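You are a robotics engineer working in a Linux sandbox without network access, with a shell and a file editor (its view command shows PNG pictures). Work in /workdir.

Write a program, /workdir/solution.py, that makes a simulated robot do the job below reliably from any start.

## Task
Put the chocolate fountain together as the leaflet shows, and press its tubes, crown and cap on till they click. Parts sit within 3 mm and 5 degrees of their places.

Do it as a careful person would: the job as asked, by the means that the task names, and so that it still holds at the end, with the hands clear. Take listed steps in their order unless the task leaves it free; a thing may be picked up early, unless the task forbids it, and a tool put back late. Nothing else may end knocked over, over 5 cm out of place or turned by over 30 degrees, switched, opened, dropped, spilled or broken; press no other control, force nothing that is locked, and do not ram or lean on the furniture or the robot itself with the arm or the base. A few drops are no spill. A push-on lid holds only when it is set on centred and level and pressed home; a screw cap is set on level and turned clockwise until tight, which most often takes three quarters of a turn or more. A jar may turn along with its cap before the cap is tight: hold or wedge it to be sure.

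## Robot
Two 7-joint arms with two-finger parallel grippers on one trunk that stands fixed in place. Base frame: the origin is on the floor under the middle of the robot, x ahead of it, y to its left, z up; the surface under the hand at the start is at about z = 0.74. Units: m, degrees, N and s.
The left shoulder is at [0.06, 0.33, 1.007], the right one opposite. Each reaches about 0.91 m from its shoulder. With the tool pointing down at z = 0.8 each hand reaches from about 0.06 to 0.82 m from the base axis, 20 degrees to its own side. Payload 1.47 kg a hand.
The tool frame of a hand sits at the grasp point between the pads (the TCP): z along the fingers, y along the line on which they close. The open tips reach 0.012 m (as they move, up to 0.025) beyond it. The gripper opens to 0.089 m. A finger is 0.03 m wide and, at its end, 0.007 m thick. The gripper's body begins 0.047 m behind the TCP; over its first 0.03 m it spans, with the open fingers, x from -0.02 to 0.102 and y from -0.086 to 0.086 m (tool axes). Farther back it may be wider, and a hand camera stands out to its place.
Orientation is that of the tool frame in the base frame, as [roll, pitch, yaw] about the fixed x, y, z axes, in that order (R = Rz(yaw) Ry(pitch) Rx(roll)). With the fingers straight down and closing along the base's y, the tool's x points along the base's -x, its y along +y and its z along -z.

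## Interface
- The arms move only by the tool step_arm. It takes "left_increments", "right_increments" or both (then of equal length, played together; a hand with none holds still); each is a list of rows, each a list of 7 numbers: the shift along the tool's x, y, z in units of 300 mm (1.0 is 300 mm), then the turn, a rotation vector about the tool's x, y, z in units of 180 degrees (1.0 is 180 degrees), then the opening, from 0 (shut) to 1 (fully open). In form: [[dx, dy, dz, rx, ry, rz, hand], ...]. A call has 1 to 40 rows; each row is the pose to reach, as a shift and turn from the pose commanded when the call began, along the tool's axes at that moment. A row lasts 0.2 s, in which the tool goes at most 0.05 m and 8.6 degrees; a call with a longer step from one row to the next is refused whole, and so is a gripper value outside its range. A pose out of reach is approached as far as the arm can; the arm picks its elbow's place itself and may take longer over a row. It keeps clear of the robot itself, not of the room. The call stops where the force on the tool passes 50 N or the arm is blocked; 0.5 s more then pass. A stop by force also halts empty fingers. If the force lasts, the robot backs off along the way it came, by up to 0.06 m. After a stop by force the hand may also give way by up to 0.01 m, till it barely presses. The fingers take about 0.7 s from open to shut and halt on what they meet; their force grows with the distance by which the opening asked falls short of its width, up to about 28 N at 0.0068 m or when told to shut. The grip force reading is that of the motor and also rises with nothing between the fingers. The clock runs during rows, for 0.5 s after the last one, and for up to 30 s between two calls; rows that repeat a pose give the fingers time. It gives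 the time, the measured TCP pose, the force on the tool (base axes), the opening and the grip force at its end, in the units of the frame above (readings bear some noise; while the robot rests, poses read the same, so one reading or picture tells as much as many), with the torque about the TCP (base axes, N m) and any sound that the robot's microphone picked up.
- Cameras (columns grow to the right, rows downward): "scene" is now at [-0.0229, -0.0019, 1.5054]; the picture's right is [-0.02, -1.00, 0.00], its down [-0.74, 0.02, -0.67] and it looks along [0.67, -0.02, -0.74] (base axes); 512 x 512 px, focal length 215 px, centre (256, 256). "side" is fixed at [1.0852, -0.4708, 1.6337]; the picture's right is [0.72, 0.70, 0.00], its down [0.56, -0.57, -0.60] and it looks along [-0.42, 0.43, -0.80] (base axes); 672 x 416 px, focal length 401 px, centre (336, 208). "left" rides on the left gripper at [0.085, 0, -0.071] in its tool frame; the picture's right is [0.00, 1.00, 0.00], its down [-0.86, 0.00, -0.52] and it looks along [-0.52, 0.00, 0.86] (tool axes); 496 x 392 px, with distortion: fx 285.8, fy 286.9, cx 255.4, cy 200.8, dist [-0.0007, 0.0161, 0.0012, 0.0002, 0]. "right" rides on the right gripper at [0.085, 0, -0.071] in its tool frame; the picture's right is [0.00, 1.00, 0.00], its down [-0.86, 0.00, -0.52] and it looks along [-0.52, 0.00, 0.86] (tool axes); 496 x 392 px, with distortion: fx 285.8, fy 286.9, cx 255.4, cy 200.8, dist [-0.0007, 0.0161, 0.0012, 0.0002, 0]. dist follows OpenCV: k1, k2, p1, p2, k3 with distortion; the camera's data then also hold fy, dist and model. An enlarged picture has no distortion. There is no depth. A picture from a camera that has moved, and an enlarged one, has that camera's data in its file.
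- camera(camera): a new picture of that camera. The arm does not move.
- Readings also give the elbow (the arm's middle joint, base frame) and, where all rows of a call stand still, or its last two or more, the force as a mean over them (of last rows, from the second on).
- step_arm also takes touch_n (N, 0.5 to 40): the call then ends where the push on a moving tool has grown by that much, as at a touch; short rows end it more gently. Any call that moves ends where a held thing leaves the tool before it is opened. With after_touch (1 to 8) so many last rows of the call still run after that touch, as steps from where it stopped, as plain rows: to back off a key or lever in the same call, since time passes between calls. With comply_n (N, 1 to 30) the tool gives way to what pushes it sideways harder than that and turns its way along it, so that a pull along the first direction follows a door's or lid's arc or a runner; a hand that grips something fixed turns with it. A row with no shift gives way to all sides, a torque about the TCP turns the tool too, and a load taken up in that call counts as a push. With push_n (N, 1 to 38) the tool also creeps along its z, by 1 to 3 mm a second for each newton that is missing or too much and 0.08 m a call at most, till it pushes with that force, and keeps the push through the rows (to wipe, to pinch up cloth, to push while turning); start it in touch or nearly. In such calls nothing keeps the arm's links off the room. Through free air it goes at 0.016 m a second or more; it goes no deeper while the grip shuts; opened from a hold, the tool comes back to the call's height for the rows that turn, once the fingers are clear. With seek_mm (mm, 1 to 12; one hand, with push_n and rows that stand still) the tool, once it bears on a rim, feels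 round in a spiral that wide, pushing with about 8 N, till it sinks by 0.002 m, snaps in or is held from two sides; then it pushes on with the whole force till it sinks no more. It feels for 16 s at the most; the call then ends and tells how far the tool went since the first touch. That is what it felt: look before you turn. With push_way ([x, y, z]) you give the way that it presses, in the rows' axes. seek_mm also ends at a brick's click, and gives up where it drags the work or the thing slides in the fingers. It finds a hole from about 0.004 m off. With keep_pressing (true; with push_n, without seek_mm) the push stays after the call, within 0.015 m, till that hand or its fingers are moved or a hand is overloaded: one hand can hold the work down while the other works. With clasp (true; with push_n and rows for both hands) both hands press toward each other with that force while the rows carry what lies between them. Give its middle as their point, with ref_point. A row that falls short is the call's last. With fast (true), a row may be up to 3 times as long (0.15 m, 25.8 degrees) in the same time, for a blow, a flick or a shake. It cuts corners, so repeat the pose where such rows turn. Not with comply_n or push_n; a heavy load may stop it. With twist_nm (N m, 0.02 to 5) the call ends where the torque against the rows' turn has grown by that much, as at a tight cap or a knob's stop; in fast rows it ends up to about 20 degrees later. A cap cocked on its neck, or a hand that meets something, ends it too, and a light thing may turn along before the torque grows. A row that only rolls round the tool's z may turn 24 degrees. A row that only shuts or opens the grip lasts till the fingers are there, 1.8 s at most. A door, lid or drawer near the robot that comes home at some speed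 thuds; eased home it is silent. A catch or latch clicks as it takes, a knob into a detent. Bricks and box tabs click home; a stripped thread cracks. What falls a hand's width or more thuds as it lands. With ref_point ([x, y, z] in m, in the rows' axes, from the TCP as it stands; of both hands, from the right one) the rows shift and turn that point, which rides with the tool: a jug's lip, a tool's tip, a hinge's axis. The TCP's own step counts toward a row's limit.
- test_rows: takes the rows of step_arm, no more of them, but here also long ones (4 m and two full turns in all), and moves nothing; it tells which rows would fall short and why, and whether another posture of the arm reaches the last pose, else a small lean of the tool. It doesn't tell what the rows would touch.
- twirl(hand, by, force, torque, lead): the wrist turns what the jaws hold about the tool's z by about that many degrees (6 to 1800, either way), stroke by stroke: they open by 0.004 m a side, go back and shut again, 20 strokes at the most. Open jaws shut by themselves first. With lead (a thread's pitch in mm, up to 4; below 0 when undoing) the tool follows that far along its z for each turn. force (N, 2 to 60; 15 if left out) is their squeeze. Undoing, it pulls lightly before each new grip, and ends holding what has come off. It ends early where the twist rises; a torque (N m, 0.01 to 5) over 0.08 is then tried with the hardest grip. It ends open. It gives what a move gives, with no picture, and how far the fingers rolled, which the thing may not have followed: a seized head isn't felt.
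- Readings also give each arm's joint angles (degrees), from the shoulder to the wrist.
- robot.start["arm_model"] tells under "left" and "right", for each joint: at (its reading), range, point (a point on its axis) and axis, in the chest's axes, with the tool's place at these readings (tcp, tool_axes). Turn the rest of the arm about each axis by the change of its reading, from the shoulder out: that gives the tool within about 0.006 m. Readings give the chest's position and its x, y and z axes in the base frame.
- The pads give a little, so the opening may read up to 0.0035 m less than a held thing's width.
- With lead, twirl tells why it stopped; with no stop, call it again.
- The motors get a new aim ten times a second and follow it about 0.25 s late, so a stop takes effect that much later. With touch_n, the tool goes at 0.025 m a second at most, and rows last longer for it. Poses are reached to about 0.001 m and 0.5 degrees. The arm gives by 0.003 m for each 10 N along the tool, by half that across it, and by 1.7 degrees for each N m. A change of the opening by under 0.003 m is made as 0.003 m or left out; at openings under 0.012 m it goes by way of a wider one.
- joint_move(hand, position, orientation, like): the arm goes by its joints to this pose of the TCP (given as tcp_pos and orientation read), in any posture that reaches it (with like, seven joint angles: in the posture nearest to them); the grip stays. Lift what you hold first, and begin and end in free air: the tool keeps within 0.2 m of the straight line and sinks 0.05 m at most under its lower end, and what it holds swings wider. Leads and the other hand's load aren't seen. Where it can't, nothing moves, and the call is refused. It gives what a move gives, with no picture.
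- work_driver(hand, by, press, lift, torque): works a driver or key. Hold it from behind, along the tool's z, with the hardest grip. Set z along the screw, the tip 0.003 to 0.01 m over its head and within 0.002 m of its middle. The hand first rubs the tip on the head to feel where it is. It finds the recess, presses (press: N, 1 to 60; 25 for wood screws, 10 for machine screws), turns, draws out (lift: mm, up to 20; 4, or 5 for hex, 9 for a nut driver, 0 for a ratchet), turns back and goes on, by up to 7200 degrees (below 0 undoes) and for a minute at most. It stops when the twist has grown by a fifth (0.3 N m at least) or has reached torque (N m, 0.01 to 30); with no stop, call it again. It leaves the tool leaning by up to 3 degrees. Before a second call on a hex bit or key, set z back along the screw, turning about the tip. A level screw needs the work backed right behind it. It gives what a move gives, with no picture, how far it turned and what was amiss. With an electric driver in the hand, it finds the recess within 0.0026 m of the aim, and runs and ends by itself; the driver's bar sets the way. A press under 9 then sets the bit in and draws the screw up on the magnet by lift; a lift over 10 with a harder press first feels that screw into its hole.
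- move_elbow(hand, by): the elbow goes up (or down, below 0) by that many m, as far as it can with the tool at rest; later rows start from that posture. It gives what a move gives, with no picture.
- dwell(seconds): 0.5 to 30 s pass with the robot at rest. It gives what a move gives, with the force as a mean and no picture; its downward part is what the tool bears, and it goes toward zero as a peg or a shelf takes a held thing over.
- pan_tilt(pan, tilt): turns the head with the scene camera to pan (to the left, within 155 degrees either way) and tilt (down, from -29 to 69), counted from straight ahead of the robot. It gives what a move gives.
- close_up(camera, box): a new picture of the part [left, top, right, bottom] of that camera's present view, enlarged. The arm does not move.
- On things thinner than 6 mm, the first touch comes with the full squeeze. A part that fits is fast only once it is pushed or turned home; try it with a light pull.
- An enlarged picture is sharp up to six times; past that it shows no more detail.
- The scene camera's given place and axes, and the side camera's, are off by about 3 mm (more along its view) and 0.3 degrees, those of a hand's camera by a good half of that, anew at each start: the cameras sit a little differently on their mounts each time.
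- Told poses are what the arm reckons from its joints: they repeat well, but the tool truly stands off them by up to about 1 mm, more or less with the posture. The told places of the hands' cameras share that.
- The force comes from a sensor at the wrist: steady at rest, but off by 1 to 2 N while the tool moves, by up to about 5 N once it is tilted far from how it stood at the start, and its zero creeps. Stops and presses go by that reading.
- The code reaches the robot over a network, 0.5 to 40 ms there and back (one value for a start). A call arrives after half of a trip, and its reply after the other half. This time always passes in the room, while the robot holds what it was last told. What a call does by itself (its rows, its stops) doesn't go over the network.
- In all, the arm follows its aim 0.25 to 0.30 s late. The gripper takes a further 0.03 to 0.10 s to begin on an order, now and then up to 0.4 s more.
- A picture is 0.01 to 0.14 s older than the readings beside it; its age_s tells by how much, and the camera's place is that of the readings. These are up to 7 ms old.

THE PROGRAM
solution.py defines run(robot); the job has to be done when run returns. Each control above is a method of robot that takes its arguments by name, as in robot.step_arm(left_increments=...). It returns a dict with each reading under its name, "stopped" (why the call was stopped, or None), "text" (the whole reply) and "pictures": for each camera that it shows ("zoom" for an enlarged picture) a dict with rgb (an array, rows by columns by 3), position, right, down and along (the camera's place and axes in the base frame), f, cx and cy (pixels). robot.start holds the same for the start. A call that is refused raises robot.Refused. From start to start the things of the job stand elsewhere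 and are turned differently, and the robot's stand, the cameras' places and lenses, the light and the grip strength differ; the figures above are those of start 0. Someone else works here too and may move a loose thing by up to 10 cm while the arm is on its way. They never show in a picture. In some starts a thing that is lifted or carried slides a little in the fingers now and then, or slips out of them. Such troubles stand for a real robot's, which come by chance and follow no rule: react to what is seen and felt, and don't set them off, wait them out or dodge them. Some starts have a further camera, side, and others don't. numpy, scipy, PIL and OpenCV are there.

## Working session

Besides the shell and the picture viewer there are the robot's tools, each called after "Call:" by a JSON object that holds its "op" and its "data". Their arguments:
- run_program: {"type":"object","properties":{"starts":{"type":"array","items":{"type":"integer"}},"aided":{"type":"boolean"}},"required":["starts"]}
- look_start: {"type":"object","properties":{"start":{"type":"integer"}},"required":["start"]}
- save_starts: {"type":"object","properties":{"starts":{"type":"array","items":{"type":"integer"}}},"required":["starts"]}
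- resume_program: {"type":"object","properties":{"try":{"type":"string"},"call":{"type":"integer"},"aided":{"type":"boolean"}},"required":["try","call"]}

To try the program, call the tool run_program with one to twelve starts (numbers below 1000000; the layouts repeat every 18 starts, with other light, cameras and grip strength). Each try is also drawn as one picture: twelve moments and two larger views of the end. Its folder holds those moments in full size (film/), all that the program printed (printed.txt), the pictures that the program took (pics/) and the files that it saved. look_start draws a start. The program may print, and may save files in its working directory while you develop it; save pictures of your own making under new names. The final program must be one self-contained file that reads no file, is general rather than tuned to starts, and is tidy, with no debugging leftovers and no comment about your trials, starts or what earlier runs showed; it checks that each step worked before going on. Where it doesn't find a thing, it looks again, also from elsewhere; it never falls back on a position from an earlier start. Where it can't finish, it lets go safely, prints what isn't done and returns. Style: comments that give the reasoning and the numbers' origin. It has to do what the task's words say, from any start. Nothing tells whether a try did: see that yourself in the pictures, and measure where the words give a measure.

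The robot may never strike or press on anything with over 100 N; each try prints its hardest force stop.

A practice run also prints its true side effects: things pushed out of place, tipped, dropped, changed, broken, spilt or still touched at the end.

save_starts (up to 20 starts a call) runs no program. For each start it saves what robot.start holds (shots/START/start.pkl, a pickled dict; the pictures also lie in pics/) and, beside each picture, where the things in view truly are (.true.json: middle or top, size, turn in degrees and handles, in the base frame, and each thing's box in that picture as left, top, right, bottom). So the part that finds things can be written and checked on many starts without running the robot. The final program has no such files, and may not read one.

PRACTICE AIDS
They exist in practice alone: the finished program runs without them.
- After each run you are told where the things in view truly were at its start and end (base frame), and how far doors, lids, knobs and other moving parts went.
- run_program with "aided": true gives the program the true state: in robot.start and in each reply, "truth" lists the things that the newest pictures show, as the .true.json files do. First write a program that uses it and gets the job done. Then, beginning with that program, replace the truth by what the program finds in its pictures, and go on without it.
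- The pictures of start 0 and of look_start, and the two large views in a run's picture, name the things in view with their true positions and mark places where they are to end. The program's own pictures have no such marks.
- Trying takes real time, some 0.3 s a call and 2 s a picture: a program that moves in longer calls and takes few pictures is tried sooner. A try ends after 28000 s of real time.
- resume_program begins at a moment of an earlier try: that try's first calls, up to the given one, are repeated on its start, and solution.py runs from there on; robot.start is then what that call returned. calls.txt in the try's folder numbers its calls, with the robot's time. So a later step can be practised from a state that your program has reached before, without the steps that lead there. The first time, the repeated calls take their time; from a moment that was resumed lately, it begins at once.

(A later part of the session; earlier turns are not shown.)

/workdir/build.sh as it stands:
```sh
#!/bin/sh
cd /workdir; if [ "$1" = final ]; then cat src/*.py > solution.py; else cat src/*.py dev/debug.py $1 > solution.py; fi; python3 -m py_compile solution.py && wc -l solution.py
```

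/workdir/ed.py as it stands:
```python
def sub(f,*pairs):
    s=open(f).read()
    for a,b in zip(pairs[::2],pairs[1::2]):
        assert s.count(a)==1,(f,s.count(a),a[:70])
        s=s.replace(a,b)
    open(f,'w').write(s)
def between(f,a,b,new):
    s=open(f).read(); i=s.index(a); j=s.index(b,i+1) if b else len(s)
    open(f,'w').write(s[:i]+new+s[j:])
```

```bash
cd /workdir && cat src/70_job.py
```

```text
# ---------------------------------------------------------------------------------------------
# The job
# ---------------------------------------------------------------------------------------------

TOUCH = 5        # N; the force reading wanders by 1 to 2 N while the tool moves
FULL_PRESS = 42  # N; push fits take up to 35 N, and the arm stops by itself at 50 N
ATTEMPTS = 8     # for each step


class Job:
    """The steps of the assembly. Each raises a Setback where its check fails."""

    def __init__(self, robot):
        self.robot = robot
        self.arms = [Arm(robot, hand) for hand in HANDS]
        self.scene = Scene(robot, self.arms)
        self.done, self.earlier_clicks = [], 0
        self.needs_survey = True
        # Once a part has been gripped, it may have fallen and lie askew.
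        self.has_gripped = False

    def other(self, arm):
        return self.arms[arm is self.arms[0]]

    def room(self, arm, *without):
        return Room(arm, self.scene.obstacles(*without), self.other(arm), self.scene.wall)

    def rooms(self, *without):
        return [self.room(arm, *without) for arm in self.arms]

    def clicks(self):
        """The clicks that were heard since the last part was brought over the fountain."""
        return sum(arm.clicks for arm in self.arms) - self.earlier_clicks

    # ----- Getting about

    def travel(self, arm, goal):
        """Go to a posture in legs so short that the robot takes each of them straight by its joints."""
        path = self.room(arm).route(goal)
        for a, b in zip(path, path[1:]):
            for q in np.linspace(a, b, int(effort(b - a) / 45) + 2)[1:]:
                arm.swing(q)

    def park(self, arm):
        if np.abs(PARK - arm.q[:6]).max() > 12:
            self.travel(arm, np.r_[PARK, np.clip(arm.q[6], -150, 150)])

    def send(self, arm, goal, opening):
        """Send an empty hand to work, once the other one is out of the way."""
        self.park(self.other(arm))
        arm.glide(opening=opening)
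        self.travel(arm, goal)

    def bring(self, arm, point, axis=UP, **options):
        """Move the carried part so that its underside is at the point and its axis as given."""
        R = turn_onto(arm.carried().axis, axis) @ arm.R
        stopped = arm.glide(point - R @ arm.held.p, R, **options)
        self.check_grip(arm)
        return stopped

    def off_seat(self, arm):
        return arm.carried().p - self.scene.seat(arm.load).p

    def is_over_fountain(self, arm):
        return norm(self.off_seat(arm) * LEVEL) < 0.03

    def has_lost_load(self, arm):
        """Empty fingers shut, unless they are round the fountain's auger or one of its tubes."""
        return arm.width < (arm.grip - 0.004 if self.is_over_fountain(arm) else 0.004)

    def check_grip(self, arm):
        if self.has_lost_load(arm):
            raise Setback(f"the {arm.load} has slipped out of the hand")

    # ----- Looking

    def clear_the_view(self):
        """Raise the hands over the tallest part, park them, and calibrate their cameras."""
        for arm in self.arms:
            calibrated = self.scene.calibrate(arm)
            arm.glide(np.r_[arm.p[:2], 1.15])
            self.park(arm)
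            if not calibrated:
                self.scene.calibrate(arm)

    def get_bearings(self):
        """Measure the base from close by, and set the head camera right by that."""
        scene = self.scene
        base = scene.find("base")
        plan = best_plan(self.rooms(), grasps("basin"), scene.seat("basin"))
        if not plan.arm:
            raise Setback("the base is out of reach")
        self.send(plan.arm, plan.stance.first, FULL_OPENING)
        error = scene.fountain_error(scene.look(plan.arm.hand, base.centre, 0.11), 0.012)
        if error is None:
            raise Setback("the base isn't where it was")
        scene.shift(["base"], error * LEVEL)
        self.park(plan.arm)
        error = scene.fountain_error(scene.look("scene", base.centre, 0.15), 0.012)
        if error is None:
            raise Setback("the base isn't where it was")
        scene.offsets["scene"] -= error
        scene.shift([name for name in scene.things if name != "base"], -error * LEVEL)

    def views(self):
        """Views of the table: from the head, then from the hands, held high over its far and near parts."""
        yield self.scene.overview()
        # A hand camera looks 31 degrees off its fingers, so with this turn it looks straight down.
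        R = turn([0, 1, 0], -31) @ turn([1, 0, 0], 180)
        for (x, y), (arm, side) in itertools.product(((0.72, 0.14), (0.5, 0.3)), zip(self.arms, (1, -1))):
            (q,) = arm.kinematics.postures(np.array([[x, side * y, 1.12]]), R[None], ROLLS[None])
            self.send(arm, q[np.nanargmin(effort(q - np.r_[PARK, 0]))], 0)
            yield self.scene.mosaic(arm.hand)

    def look_around(self):
        """Survey the table from one place after another until the base and all loose parts are sure."""
        scene = self.scene
        for arm in self.arms:
            self.park(arm)
        for view in self.views():
            scene.survey(view, askew=self.has_gripped)
            if set(scene.doubtful()) <= {"stand"}:
                break

    # ----- Taking and leaving parts

    def plan(self, name, aside):
        """A plan to fit the part; failing that, or to put it aside, a plan and a place on the table."""
        seat, body, rooms = self.scene.seat(name), self.scene.find(name), self.rooms(name)
        fitting = [grasp for grasp in grasps(name) if grasp.fits]
        plan = best_plan(rooms, [] if aside else fitting, body, seat, rise_of(name))
        if plan.arm:
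            return plan, None
        usable = [(-best_plan(rooms, [grasp], body).cost, grasp) for grasp in grasps(name)]
        usable = [grasp for merit, grasp in best_of(usable, 12) if np.isfinite(merit)]
        options = []
        for place in self.free_places(name, [tilt for tilt in body.shape.tilts if tilt < 180]):
            plan = best_plan(rooms, usable, body, place)
            sequel = best_plan(rooms, fitting if plan.arm else [], place, seat, rise_of(name))
            if sequel.arm:
                options.append((-plan.cost - sequel.cost, plan, place))
        if not options:
            raise Setback(f"there is no way to take hold of the {name}")
        return best_of(options, 1)[0][1:]

    def free_places(self, name, tilts):
        """The ways for a part to rest at the two spots with room all round that are handiest for the hands."""
        (near, right), (_, left) = self.scene.table
        spots = grid(np.arange(near + 0.1, 0.7, 0.02), np.arange(right + 0.1, left - 0.1, 0.02), [TABLE]).reshape(-1, 3)
        bodies = self.scene.others(name) + [self.scene.seat("basin").moved(-SEATS["basin"] * UP)]
        room = np.min([body.distance(spots + 0.015 * UP) for body in bodies], 0)
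        for y in (0.15, -0.15):
            spot = spots[np.argmax(room - 0.1 * norm(spots[:, :2] - [0.45, y]))]
            for R, height in SHAPES[name].rests(45, tilts):
                yield Body.around(SHAPES[name], spot + height * UP, R)

    def face(self, name, aside):
        """Bring a hand before the part and measure that; plan anew if it lies much otherwise than thought."""
        scene = self.scene
        for _ in range(3):
            (_, arm, grasp, stance), place = self.plan(name, aside)
            self.send(arm, stance.first, grasp.width + 2 * PLAY)
            scene.see_part(scene.look_at(arm, scene.things[name]), name)
            scene.see_neighbours(arm, name)
            stance = self.room(arm, name).stance(grasp, scene.things[name], arm.q, travel=0.1)
            if stance and effort(stance.first - arm.q) < 25:
                self.travel(arm, stance.first)
                return arm, grasp, stance, place
        raise Setback(f"the hand found no stance at the {name}")

    def close_on(self, arm, name, grasp, stance):
        """Go in along the fingers, with a last look on the way in case the part has been moved, and grip."""
        way, before = stance.R[:, 2], self.scene.things[name]
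        arm.glide(stance.p - 0.04 * way, stance.R, touch_n=TOUCH)
        view = self.scene.look_at(arm, before)
        seen = self.scene.see_part(view, name) if self.scene.in_sight(view, name) else before
        if norm(seen.centre - before.centre) > 0.006 or angle(seen.axis, before.axis) > 8:
            raise Setback(f"the {name} has moved")
        # The hand's true height is up to 1 mm off its reading; more than that is the camera's error.
        goal = stance.p + np.clip(seen.centre - before.centre, [-1, -1, -0.001], [1, 1, 0.001])
        for short in (0.012, 0):
            if arm.glide(goal - short * way, stance.R, touch_n=TOUCH) and norm(arm.p - goal) > 0.003:
                raise Setback(f"the hand met something on its way to the {name}")
        arm.glide(opening=0, rest=2)
        self.has_gripped = True
        if abs(arm.width - grasp.width) > 0.003:
            raise Setback(f"the fingers didn't close on the {name}")

    def pick(self, name, aside=False):
        """Take the part up. Returns the arm, and the place where the part has to be set down first, if any."""
        arm, grasp, stance, place = self.face(name, aside)
        try:
            self.close_on(arm, name, grasp, stance)
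        except Setback:
            arm.glide(opening=grasp.width + 2 * PLAY)
            arm.glide(stance.p - APPROACH * stance.R[:, 2], speed=0.1)
            raise
        # The closing pads have centred the part between them.
        held = self.scene.things.pop(name).into(arm.p, arm.R)
        arm.load, arm.held, arm.grip = name, held.moved(-held.centre * [0, 1, 0]), arm.width
        self.lift(arm, LIFT)
        expected = arm.carried()
        self.scene.see_load(arm)
        # A part that has slid down in the fingers isn't clear of its stand or its neighbours yet.
        self.lift(arm, expected.centre[2] - arm.carried().centre[2])
        return arm, place

    def lift(self, arm, by=0.0):
        """Lift the load straight up; if it is on the fountain's pin or auger, all the way off that."""
        if self.is_over_fountain(arm):
            by = rise_of(arm.load) - self.off_seat(arm)[2]
        # The move ends early where the load slips; the fingers then need a moment to shut or catch it again.
        if by > 0.01 and arm.glide(arm.p + by * UP, speed=0.06):
            arm.glide(rest=3)
        self.check_grip(arm)

    def hover(self, arm, target, rise):
        """Carry the load to hang over its target, in a stance that suits the way it now sits in the hand."""
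        stance = self.room(arm).stance(arm.grasp(), target, arm.q, rise)
        if not stance:
            raise Setback(f"the {arm.load} sits badly in the hand")
        self.travel(arm, stance.first)
        self.check_grip(arm)

    @staticmethod
    def let_go(arm):
        """Open just wide enough, and draw back along the fingers."""
        arm.load, arm.held = None, None
        arm.glide(opening=arm.grip + 2 * PLAY, rest=1)
        arm.glide(arm.p - APPROACH * arm.R[:, 2], speed=0.1)

    def set_down(self, arm, place):
        """Lower the load onto a place on the table until that is felt, and leave it there."""
        self.hover(arm, place, LIFT)
        self.bring(arm, place.p - 0.006 * UP, place.axis, touch_n=3)
        self.scene.things[arm.load] = place
        self.let_go(arm)

    def put_back(self, arm):
        """Set the load down on the table: so that it rests, or failing that, tilted as it hangs."""
        room = self.room(arm)
        for tilts in ([tilt for tilt in arm.held.shape.tilts if tilt < 180], [angle(arm.carried().axis, UP)]):
            places = self.free_places(arm.load, tilts)
            stances = [(room.stance(arm.grasp(), place, arm.q, LIFT), place) for place in places]
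            options = [(-stance.cost, place) for stance, place in stances if stance]
            if options:
                return self.set_down(arm, best_of(options, 1)[0][1])
        raise Setback(f"there is no place to set the {arm.load} down")

    def make_room(self, name):
        """Put a part aside if it would be much harder to take once the fountain stands over it."""
        scene, earlier = self.scene, list(SEATS)[:list(SEATS).index(name)]
        if norm(scene.find(name).centre - scene.things["base"].p) < 0.22:
            later = self.rooms(name, *earlier)
            for room in later:
                room.bodies += [scene.seat(part) for part in earlier]
            costs = [best_plan(rooms, grasps(name), scene.things[name]).cost for rooms in (self.rooms(name), later)]
            if costs[1] > costs[0] + 3:
                self.set_down(*self.pick(name, aside=True))

    # ----- Fitting parts

    def lower(self, arm, height, touch_n=TOUCH, speed=0.025):
        """Lower the part to a height over its seat. It may brush a chamfer; on a rim, it feels for the hole."""
        for _ in range(6):
            before = self.off_seat(arm)[2]
            if before < max(height, 0.003):
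                return True
            stopped = self.bring(arm, self.scene.seat(arm.load).p + height * UP, touch_n=touch_n, speed=speed)
            if not stopped:
                # A part that gets below its seat without a touch has missed it.
                return height > 0
            # Rims lie 9 mm or more over the seats, so a touch within 5 mm of the seat is the seat.
            after = self.off_seat(arm)[2]
            if after < 0.005:
                return True
            if after > before - 0.001:
                arm.glide(push_n=touch_n + 1, seek_mm=4, push_way=(-UP @ arm.R).tolist(), rest=3)
                self.check_grip(arm)
                if self.scene.see_load(arm):
                    break
        return False

    def slide_on(self, arm, name):
        """Lower the part to 20 mm over its joint, measure both sides of that, and lower it home."""
        depth = joint_depth(name)
        if not self.lower(arm, depth + 0.02):
            return False
        self.scene.see_load(arm)
        self.scene.see_fountain(arm, name)
        # The arm ignores changes under 1 mm, so it is centred in the course of longer steps down.
        # The last one is gentle, as 5 N on its rim can swivel a tier between the pads.
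        return (self.lower(arm, depth + 0.012) and self.lower(arm, depth + 0.004)
                and self.lower(arm, -0.008, touch_n=3, speed=0.008))

    def put(self, arm, name):
        """Put the load on the fountain and let go; start over if it has slid, or the fountain has moved."""
        scene = self.scene
        self.earlier_clicks += self.clicks()
        for _ in range(4):
            self.hover(arm, scene.seat(name), rise_of(name))
            if scene.see_load(arm) or scene.follow_fountain(scene.look("scene", scene.seat("basin").p, 0.22)):
                continue
            self.bring(arm, scene.seat(name).p + (rise_of(name) - 0.004) * UP)
            if self.slide_on(arm, name):
                break
            self.lift(arm)
        else:
            raise Setback(f"the {name} doesn't slide on")
        if "tube" in name:
            # Its flange backs the pads. Crown and cap would slide in them, and are pressed afterwards.
            self.press(arm)
        self.let_go(arm)
        self.check(arm, name)

    def check(self, arm, name):
        self.scene.see_on_fountain(self.scene.look_at(arm, self.scene.seat(name)), name)
        if name not in self.scene.fitted:
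            raise Setback(f"the {name} doesn't sit in its place")

    def press(self, arm):
        """From a touch, press straight down in steps of about 3 N till a click is heard, then ease off."""
        zero, lowest = arm.force, arm.p[2] - 0.008
        for _ in range(22):
            load = arm.force - zero
            if self.clicks() or load[2] > FULL_PRESS - 3 or arm.p[2] < lowest:
                break
            # The arm gives by about 0.2 mm a newton: going with the side force keeps the push straight.
            # Open fingers spread by 0.1 mm a newton, and would jerk off the rim if told to come back.
            if arm.glide(arm.p + np.r_[0.0002 * load[:2], -0.002], opening=0 if arm.load else arm.width, rest=2):
                break
        arm.glide(arm.p + 0.0005 * max(arm.force[2] - zero[2], 0) * UP, speed=0.03)

    def press_down(self, name):
        """Press a part that already sits in place with the fingertips."""
        scene = self.scene
        _, arm, grasp, stance = best_plan(self.rooms(name), presses(name), scene.seat(name))
        if not arm:
            raise Setback(f"there is no way to press the {name}")
        self.send(arm, stance.first, grasp.width)
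        before = scene.seat(name)
        if scene.follow_fountain(scene.look(arm.hand)):
            raise Setback("the fountain has been moved")
        scene.see_fountain(arm, name)
        goal = stance.p + scene.seat(name).p - before.p
        arm.glide(goal + 0.015 * UP, stance.R, touch_n=TOUCH)
        # Pressed 2 mm off its middle, the cap cocks and doesn't click: the spots on either side get a turn too.
        for spot in goal + np.outer([0, 0.0025, -0.0025], unit(stance.R[:, 0] * LEVEL)):
            touched = any(arm.glide(spot + above * UP, stance.R, touch_n=3) for above in (0.006, -0.004))
            if touched and norm(arm.p - spot) < 0.007:
                self.press(arm)
            arm.glide(spot + 0.012 * UP, stance.R)
            if self.clicks():
                break
        arm.glide(goal - APPROACH * stance.R[:, 2], speed=0.1)
        if not self.clicks():
            scene.forget(name)
            self.check(arm, name)
            raise Setback(f"the {name} doesn't click")

    def install(self, name):
        """Get a part onto its seat, and press it home if it is one that clicks."""
        # A part that lies awkwardly is set down in the open and taken anew, twice at most.
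        for _ in range(3):
            if name not in self.scene.fitted:
                arm, place = self.pick(name)
                if place:
                    self.set_down(arm, place)
                else:
                    self.put(arm, name)
        if name not in self.scene.fitted:
            raise Setback(f"there is no way to fit the {name}")
        if name in CLICKING and not self.clicks():
            self.press_down(name)
        self.earlier_clicks += self.clicks()
        self.done.append(name)

    # ----- Seeing it through

    def empty_hands(self):
        """Open a hand that has lost its load, and set a load that is still held back on the table."""
        for arm in self.arms:
            if arm.load:
                # Fingers that have lost their load need a moment to shut.
                arm.glide(rest=3)
                if self.has_lost_load(arm):
                    self.let_go(arm)
                else:
                    self.lift(arm)
                    self.put_back(arm)

    def persist(self, step, *arguments):
        """Do a step; after a setback, start it afresh with empty hands and a new look at the table."""
        for attempt in range(1, ATTEMPTS + 1):
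            try:
                if self.needs_survey:
                    self.empty_hands()
                    self.look_around()
                    self.needs_survey = False
                return step(*arguments)
            except Setback:
                self.needs_survey = True
                if attempt == ATTEMPTS:
                    raise

    def assemble(self):
        """Find the base, clear away what its basin would cover, and fit the parts in their order."""
        self.clear_the_view()
        self.persist(self.get_bearings)
        for name in list(SEATS)[2:]:
            # This only makes the later steps easier, so they are tried even where it fails.
            with contextlib.suppress(Setback):
                self.persist(self.make_room, name)
        for name in SEATS:
            self.persist(self.install, name)

    def withdraw(self):
        self.empty_hands()
        for arm in self.arms:
            self.park(arm)


def run(robot):
    """Do the job. Whether or not it can be finished, end with the hands empty and clear."""
    job = Job(robot)
    for stage in (job.assemble, job.withdraw):
        try:
            stage()
        except (Setback, robot.Refused) as reason:
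            print(f"Stopped: {reason}.")
    undone = [name for name in SEATS if name not in job.done]
    print(f"Not done: {', '.join(undone)}." if undone else "The fountain is together.")
```

```bash
cd /workdir && cat > e_.py <<'EOF'
from ed import *
sub('src/70_job.py', '''    @staticmethod
    def let_go(arm):''', '''    def let_go(self, arm):''')
EOF
python3 e_.py && ./build.sh final && cp solution.py final_candidate_1.py && cat src/00_head.py src/10_shapes.py src/15_parts.py
```

```text
1839 solution.py
"""Put the chocolate fountain together, part by part in the leaflet's order.

The parts are solids of revolution with known profiles. They are found, and later measured, by
matching the outlines of these profiles to the edges in enlarged pictures. For each part:

1. The arm, the grasp and the way are planned among all that has been seen on the table.
2. The hand camera measures the part before it is gripped, and again as it hangs in the fingers.
3. The same camera measures the fountain, and the part is lowered onto it until its seat is felt.
4. Tubes, crown and cap are pressed until their click is heard.
5. A last look checks that the part sits in its place.

Where a check fails, as when a part has slipped or someone has moved it, the hands are emptied,
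the table is surveyed afresh and the step is tried again.

Lengths are in m, angles in degrees and forces in N unless noted. A pose is a place p and a
rotation matrix R in the base frame; q is a posture of seven joint angles.
"""

import collections
import contextlib
import functools
import itertools
import re

import cv2
import numpy as np
from scipy.spatial import ConvexHull
from scipy.spatial.transform import Rotation

UP = np.array([0.0, 0.0, 1.0])
LEVEL = np.array([1.0, 1.0, 0.0])
HANDS = ("left", "right")


# ---------------------------------------------------------------------------------------------
# Small geometry
# ---------------------------------------------------------------------------------------------

def unit(v):
    return v / np.maximum(np.linalg.norm(v, axis=-1, keepdims=True), 1e-12)


def norm(v):
    return np.linalg.norm(v, axis=-1)


def dot(a, b):
    return (a * b).sum(-1)


def fractions(n):
    """The middles of n equal parts of 0 to 1."""
    return (np.arange(n) + 0.5) / max(n, 1)


def grid(*axes):
    """All points whose coordinates are taken from the axes."""
    return np.stack(np.meshgrid(*axes, indexing="ij"), -1)


def turn(axis, degrees):
    """Rotation matrix about an axis; an array of angles gives an array of matrices."""
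    return Rotation.from_rotvec(np.multiply.outer(np.radians(degrees), unit(np.array(axis, float)))).as_matrix()


def turn_by(vector):
    return Rotation.from_rotvec(vector).as_matrix()


def turn_vector(matrix):
    return Rotation.from_matrix(matrix).as_rotvec()


def angle(a, b):
    return float(np.degrees(np.arctan2(norm(np.cross(a, b)), a @ b)))


def across(a):
    """Two unit vectors square to a and to each other."""
    u = unit(np.cross(UP if abs(a[2]) < 0.9 else [0.0, 1.0, 0.0], a))
    return u, np.cross(a, u)


def turn_onto(a, b):
    """The least rotation that takes direction a to direction b."""
    axis = np.cross(a, b)
    return turn(axis if norm(axis) > 1e-9 else across(a)[0], angle(a, b))


def heading(degrees):
    """Level unit vectors at these angles from the x axis."""
    return np.stack([np.cos(np.radians(degrees)), np.sin(np.radians(degrees)), 0.0 * degrees], -1)


# ---------------------------------------------------------------------------------------------
# Shapes: each can tell its visible edges, what it hides, and how far away a point is
# ---------------------------------------------------------------------------------------------

def revolve(rz, phi):
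    """Points or directions given as (radius, height), swung to the bearings phi (radians)."""
    return np.stack([rz[:, 0] * np.cos(phi), rz[:, 0] * np.sin(phi), rz[:, 1]], -1)


class Round:
    """A solid of revolution about z, from its counter-clockwise (radius, height) profile in mm.

    tilts are the angles between its axis and the vertical at which it can rest on a table.
    bulge is the profile of further room that it takes without showing a steady outline there.
    """

    CELL, BORDER = 0.0005, 0.13  # the distance table's grain, and how far it reaches beyond the solid

    def __init__(self, profile, tilts=(0, 180), bulge=None):
        self.rz = np.array(profile, float) / 1000
        self.step = np.roll(self.rz, -1, 0) - self.rz
        self.normal = unit(self.step[:, ::-1] * [1, -1])
        self.radius, self.height = self.rz.max(0)
        self.middle, self.size = UP * self.height / 2, np.hypot(self.radius, self.height / 2)
        self.tilts = tilts
        # Edge samples: round the circle of each corner, and along each face for its silhouette.
        spacing = np.sqrt(self.radius * self.size) / 9
        counts = (2 * np.pi * np.sqrt(self.rz[:, 0] * self.radius) / spacing).astype(int)
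        self.corner = np.repeat(np.arange(len(counts)), counts)
        self.bearing = 2 * np.pi * np.concatenate([fractions(n) for n in counts])
        counts = (norm(self.step) / spacing * (self.step[:, 1] != 0) * (self.rz[:, 0] > 0)).astype(int)
        self.face = np.repeat(np.arange(len(counts)), counts)
        self.along = np.concatenate([fractions(n) for n in counts])[:, None]
        # Distances to the profile are looked up in a table.
        extent = np.array([self.radius + self.BORDER, self.height + 2 * self.BORDER])
        outside = np.ones((extent[::-1] / self.CELL).astype(int), np.uint8)
        for polygon in (profile, bulge or profile):
            cells = (np.array(polygon) / 1000 + [0, self.BORDER]) / self.CELL
            cv2.fillPoly(outside, [np.round(cells).astype(np.int32)], 0)
        self.table = cv2.distanceTransform(outside, cv2.DIST_L2, cv2.DIST_MASK_PRECISE) * self.CELL

    def rests(self, step=10, tilts=None):
        """The ways to rest on a table, step degrees apart, each as the rotation and the height of the middle."""
        for tilt in tilts or self.tilts:
            c, s = np.cos(np.radians(tilt)), np.sin(np.radians(tilt))
            height = np.max(self.rz[:, 0] * s - (self.rz[:, 1] - self.height / 2) * c)
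            for yaw in range(0, 360, step if tilt % 180 else 360):
                yield turn(UP, yaw) @ turn([0, 1, 0], tilt), height

    def leanings(self):
        """The further ways in which it may lie after a fall: on another of its edges, or on a neighbour."""
        flat = [tilt for tilt in self.tilts if tilt % 180] or self.tilts
        return self.rests(15, [tilt + by for tilt in flat for by in (-24, -11, 11, 24) if 0 < tilt + by < 180])

    def distance(self, points):
        cells = np.stack([points[..., 2] + self.BORDER, np.hypot(points[..., 0], points[..., 1])], -1) / self.CELL
        cells = np.clip(cells + 0.5, 0, np.array(self.table.shape) - 1).astype(int)
        return self.table[cells[..., 0], cells[..., 1]]

    def hides(self, points, eye):
        """Whether the sight lines to the points cross one of the cones that make up the surface."""
        d = eye - points
        nr, nz = self.normal.T
        k0, k1 = nr * self.rz[:, 0] + nz * (self.rz[:, 1] - points[:, 2:]), -nz * d[:, 2:]
        dd, pd, pp = ((a[:, :2] * b[:, :2]).sum(1, keepdims=True) for a, b in ((d, d), (points, d), (points, points)))
        a, b, c = nr ** 2 * dd - k1 ** 2, nr ** 2 * pd - k0 * k1, nr ** 2 * pp - k0 ** 2
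        hit = np.zeros(len(points), bool)
        with np.errstate(invalid="ignore", divide="ignore"):
            root = np.sqrt(np.where(nr == 0, 0, b * b - a * c))
            for t in ((-b - root) / a, (-b + root) / a):
                r = np.sqrt(pp + 2 * pd * t + dd * t * t) - self.rz[:, 0]
                z = points[:, 2:] + t * d[:, 2:] - self.rz[:, 1]
                s = (r * self.step[:, 0] + z * self.step[:, 1]) / (self.step ** 2).sum(1)
                hit |= ((t > 0) & (t < 1) & (s >= 0) & (s <= 1) & (np.abs(r * nr + z * nz) < 1e-5)).any(1)
        return hit

    def outline(self, eye):
        """Points on the creases and silhouettes that the eye sees, and the edge's way at each."""
        i, phi = self.corner, self.bearing
        points, tangents = revolve(self.rz[i], phi), heading(np.degrees(phi) + 90)
        before, after = revolve(self.normal[i - 1], phi), revolve(self.normal[i], phi)
        # Corners flatter than 30 degrees are shaded smoothly and show only as a silhouette.
        keep = (dot(before, after) < 0.866) | (dot(before, eye - points) * dot(after, eye - points) < 0)
        found = [(points[keep], tangents[keep], unit(before + after)[keep])]
        (r, z), (nr, nz) = self.rz[self.face].T, self.normal[self.face].T
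        cosine = (r - nz * (eye[2] - z) / nr) / max(np.hypot(eye[0], eye[1]), 1e-9)
        keep = np.abs(cosine) < 1
        i = self.face[keep]
        for side in (1, -1):
            phi = np.arctan2(eye[1], eye[0]) + side * np.arccos(cosine[keep])
            found.append([revolve(rz, phi) for rz in
                          (self.rz[i] + self.along[keep] * self.step[i], unit(self.step[i]), self.normal[i])])
        points, tangents, normals = (np.concatenate(column) for column in zip(*found))
        seen = ~self.hides(points + 5e-5 * normals, eye)
        return points[seen], tangents[seen]


class Block:
    """A convex solid, from its corners in mm. yaws are the headings at which it is looked for."""

    def __init__(self, corners, yaws=()):
        corners = np.array(corners, float) / 1000
        self.planes = np.unique(ConvexHull(corners).equations.round(9), axis=0)
        self.middle = (corners.min(0) + corners.max(0)) / 2
        self.size, self.height, self.yaws = norm(corners - self.middle).max(), corners[:, 2].max(), yaws
        touches = np.abs(self.heights(corners)) < 1e-6
        edges = []
        for i, j in itertools.combinations(range(len(corners)), 2):
            if (touches[i] & touches[j]).sum() == 2:
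                way = corners[j] - corners[i]
                edges += [(corners[i] + s * way, unit(way), touches[i] & touches[j])
                          for s in fractions(int(14 * norm(way) / self.size))]
        self.points, self.tangents, self.faces = (np.array(column) for column in zip(*edges))

    def heights(self, points):
        """How far the points lie outside each face."""
        return points @ self.planes[:, :3].T + self.planes[:, 3]

    def rests(self):
        return [(turn(UP, yaw), self.middle[2]) for yaw in self.yaws]

    def distance(self, points):
        return self.heights(points).max(-1)

    def hides(self, points, eye):
        """Whether some stretch of the sight lines to the points lies inside all faces at once."""
        near, far = self.heights(points) + 1e-4, self.heights(eye)
        with np.errstate(invalid="ignore", divide="ignore"):
            t = near / (near - far)
        return np.where(far < near, t, 0).max(1, initial=0) < np.where(far > near, t, 1).min(1, initial=1)

    def outline(self, eye):
        seen = (self.faces & (self.heights(eye) > 0)).any(1)
        return self.points[seen], self.tangents[seen]


class Body:
    """A shape at a pose. For a part, p is the middle of its underside and R's last column its axis."""

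    def __init__(self, shape, p, R):
        self.shape, self.p, self.R = shape, p, R
        self.axis, self.centre, self.lying = R[:, 2], p + R @ shape.middle, abs(R[2, 2]) < 0.9

    @classmethod
    def around(cls, shape, centre, R):
        """The body with its middle at the centre."""
        return cls(shape, centre - R @ shape.middle, R)

    def foot(self):
        """The point under a part's middle at the height of its lowest edge."""
        (r, z), c = self.shape.rz.T, self.axis[2]
        return np.r_[self.centre[:2], self.p[2] + np.min(z * c - r * norm(self.axis[:2]))]

    def moved(self, shift, rotation=np.eye(3), pivot=None):
        pivot = self.centre if pivot is None else pivot
        return Body(self.shape, pivot + shift + rotation @ (self.p - pivot), rotation @ self.R)

    def out_of(self, p, R):
        """This body, given in the frame (p, R), in the base frame."""
        return Body(self.shape, p + R @ self.p, R @ self.R)

    def into(self, p, R):
        """This body in the frame (p, R)."""
        return Body(self.shape, (self.p - p) @ R, R.T @ self.R)

    def local(self, points):
        return (points - self.p) @ self.R

    def distance(self, points):
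        return self.shape.distance(self.local(points))

    def hides(self, points, eye):
        return self.shape.hides(self.local(points), self.local(eye))

    def outline(self, eye):
        points, tangents = self.shape.outline(self.local(eye))
        return self.p + points @ self.R.T, tangents @ self.R.T


class Balls:
    """An arm as a heap of balls."""

    def __init__(self, centres, radii):
        self.centres, self.radii = centres, radii

    def hides(self, points, eye):
        """Whether the sight lines pass through a ball other than those round the camera itself."""
        rays, offsets = points - eye, self.centres - eye
        along = unit(rays) @ offsets.T
        return ((along > 0.03) & (along < norm(rays)[:, None]) & (norm(offsets) > self.radii + 0.02)
                & (dot(offsets, offsets) - along ** 2 < self.radii ** 2)).any(1)


# ---------------------------------------------------------------------------------------------
# The fountain. All profiles are in mm, measured on enlarged hand camera pictures of the parts.
# ---------------------------------------------------------------------------------------------

TABLE = 0.74  # the height of its top, as the task gives it


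def tube_shape(radius, flange, spigot, lying):
    """A socket below, a flange 4 mm wide and thick, an 18 mm neck and a 14 mm spigot on top."""
    r, neck, top = radius, flange + 22, flange + 36
    return Round([(r - 3, 16), (r - 3, 1), (r - 2, 0), (r, 0), (r, flange), (r + 4, flange), (r + 4, flange + 4),
                  (r, flange + 4), (r, neck - 0.6), (r - 0.6, neck), (spigot, neck), (spigot, top - 1.2),
                  (spigot - 1.2, top), (10.4, top), (10.4, 16)], tilts=(0, 180, lying))


def tier_shape(bore, radius, knee, height):
    """A skirt with a knee in it, under a collar that is 4 mm thick, 16 mm long and stands 12 mm out of it."""
    return Round([(bore, height - 16), (radius - 3, 0), (radius, 0), knee, (bore + 4.1, height - 12.2),
                  (bore + 4.1, height), (bore, height)])


# A tube or the crown that lies on its side rests on two of its rims, which gives its tilt.
SHAPES = {
    "base": Round([(0, 0), (76.5, 0), (76.5, 5), (80, 8), (80, 47), (78.5, 53), (60, 76), (58, 76), (58, 80),
                   (12.4, 80), (12.4, 92.5), (11, 94), (4, 94), (4, 123), (3, 124), (0, 124)], tilts=(0,)),
    "basin": Round([(13, 0), (65, 0), (92.7, 11), (100, 36), (96.8, 36), (90.9, 15), (60.5, 3), (28, 3), (28, 8),
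                    (21.6, 8), (21.6, 20.8), (20.4, 22), (13, 22)]),
    "large tier": tier_shape(25.5, 72, (56.1, 18.5), 38),
    "medium tier": tier_shape(22.5, 58, (46.45, 16.4), 35),
    "small tier": tier_shape(19.5, 45, (37.5, 14.3), 32),
    "stand": Block(list(itertools.product((-40, 40), (-40, 40), (0, 24))), yaws=range(0, 90, 6)),
    # The auger's thread is 18 mm across.
    "auger": Round([(0, 30), (4.3, 30), (4.3, 0), (8.1, 0), (8.1, 33), (5.35, 33), (5.35, 208), (3.5, 208),
                    (3.5, 218), (2.4, 219), (0, 219)], tilts=(90,), bulge=[(5, 33), (9, 33), (9, 188), (5, 188)]),
    "long tube": tube_shape(25, 48, 18.6, lying=85.3),
    "medium tube": tube_shape(22, 36, 15.6, lying=90),
    "short tube": tube_shape(19, 26, 13.6, lying=102.9),
    "crown": Round([(10.4, 16), (14, 16), (14, 0), (17, 0), (17, 17), (28, 32), (25, 33), (14, 19), (10.4, 19)],
                   tilts=(0, 180, 71)),
    "cap": Round([(0, 12), (3.8, 12), (3.8, 1), (4.8, 0), (9, 0), (9, 18.65), (5.5, 22), (0, 22)], tilts=(0, 180, 90)),
}
STAND_PIN = Round([(0, 0), (4, 0), (4, 54), (0, 54)])
# The leaflet is an A3 board on a prop; this wedge holds both.
LEAFLET = Block([(x, y, z) for x, z in ((0, 0), (135, 265), (193, 0)) for y in (-210, 210)])

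# The leaflet's order, and the height of each part's underside over the table once it is home (m).
SEATS = {"basin": 0.080, "auger": 0.094, "long tube": 0.088, "large tier": 0.118, "medium tube": 0.158,
         "medium tier": 0.179, "short tube": 0.216, "small tier": 0.230, "crown": 0.264, "cap": 0.302}

# The parts that click, each with the opening and the height (mm) at which fingertips can press it.
CLICKING = {"long tube": (40, 70), "medium tube": (34, 58), "short tube": (30, 48), "crown": (41, 33), "cap": (0, 22)}

# The bands by which a part can be held: radius, the height that the pads' lowest corner reaches,
# and the band's other end (mm). The first serves for fitting the part; on a tube it ends at the
# flange, which backs the pads as they press. A second one serves only for moving the part about.
BANDS = {"basin": [(21.6, 10, 21)], "auger": [(9, 45, 85), (9, 95, 135), (9, 145, 185)],
         "long tube": [(25, 54, 69.5), (25, 46, 0)], "large tier": [(29.6, 26.5, 38)],
         "medium tube": [(22, 42, 57.5), (22, 34, 0)], "medium tier": [(26.6, 23.5, 35)],
         "short tube": [(19, 32, 47.5), (19, 24, 0)], "small tier": [(23.6, 20.5, 32)],
         "crown": [(28, 17, 32), (17, 15, 0)], "cap": [(9, 1, 18.5), (9, 28, 0)]}


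def rise_of(name):
    """How far over its seat a part passes 25 mm above the drive pin or the auger's tip."""
    top = SHAPES["base"].height if name in ("basin", "auger") else SEATS["auger"] + SHAPES["auger"].height
    return top + 0.025 - SEATS[name]


def joint_depth(name):
    """How far over its seat a part first meets the pin, neck or spigot that it slides onto."""
    return {"auger": 0.030, "tier": 0.018, "cap": 0.011}.get(name.split()[-1], 0.014)
```

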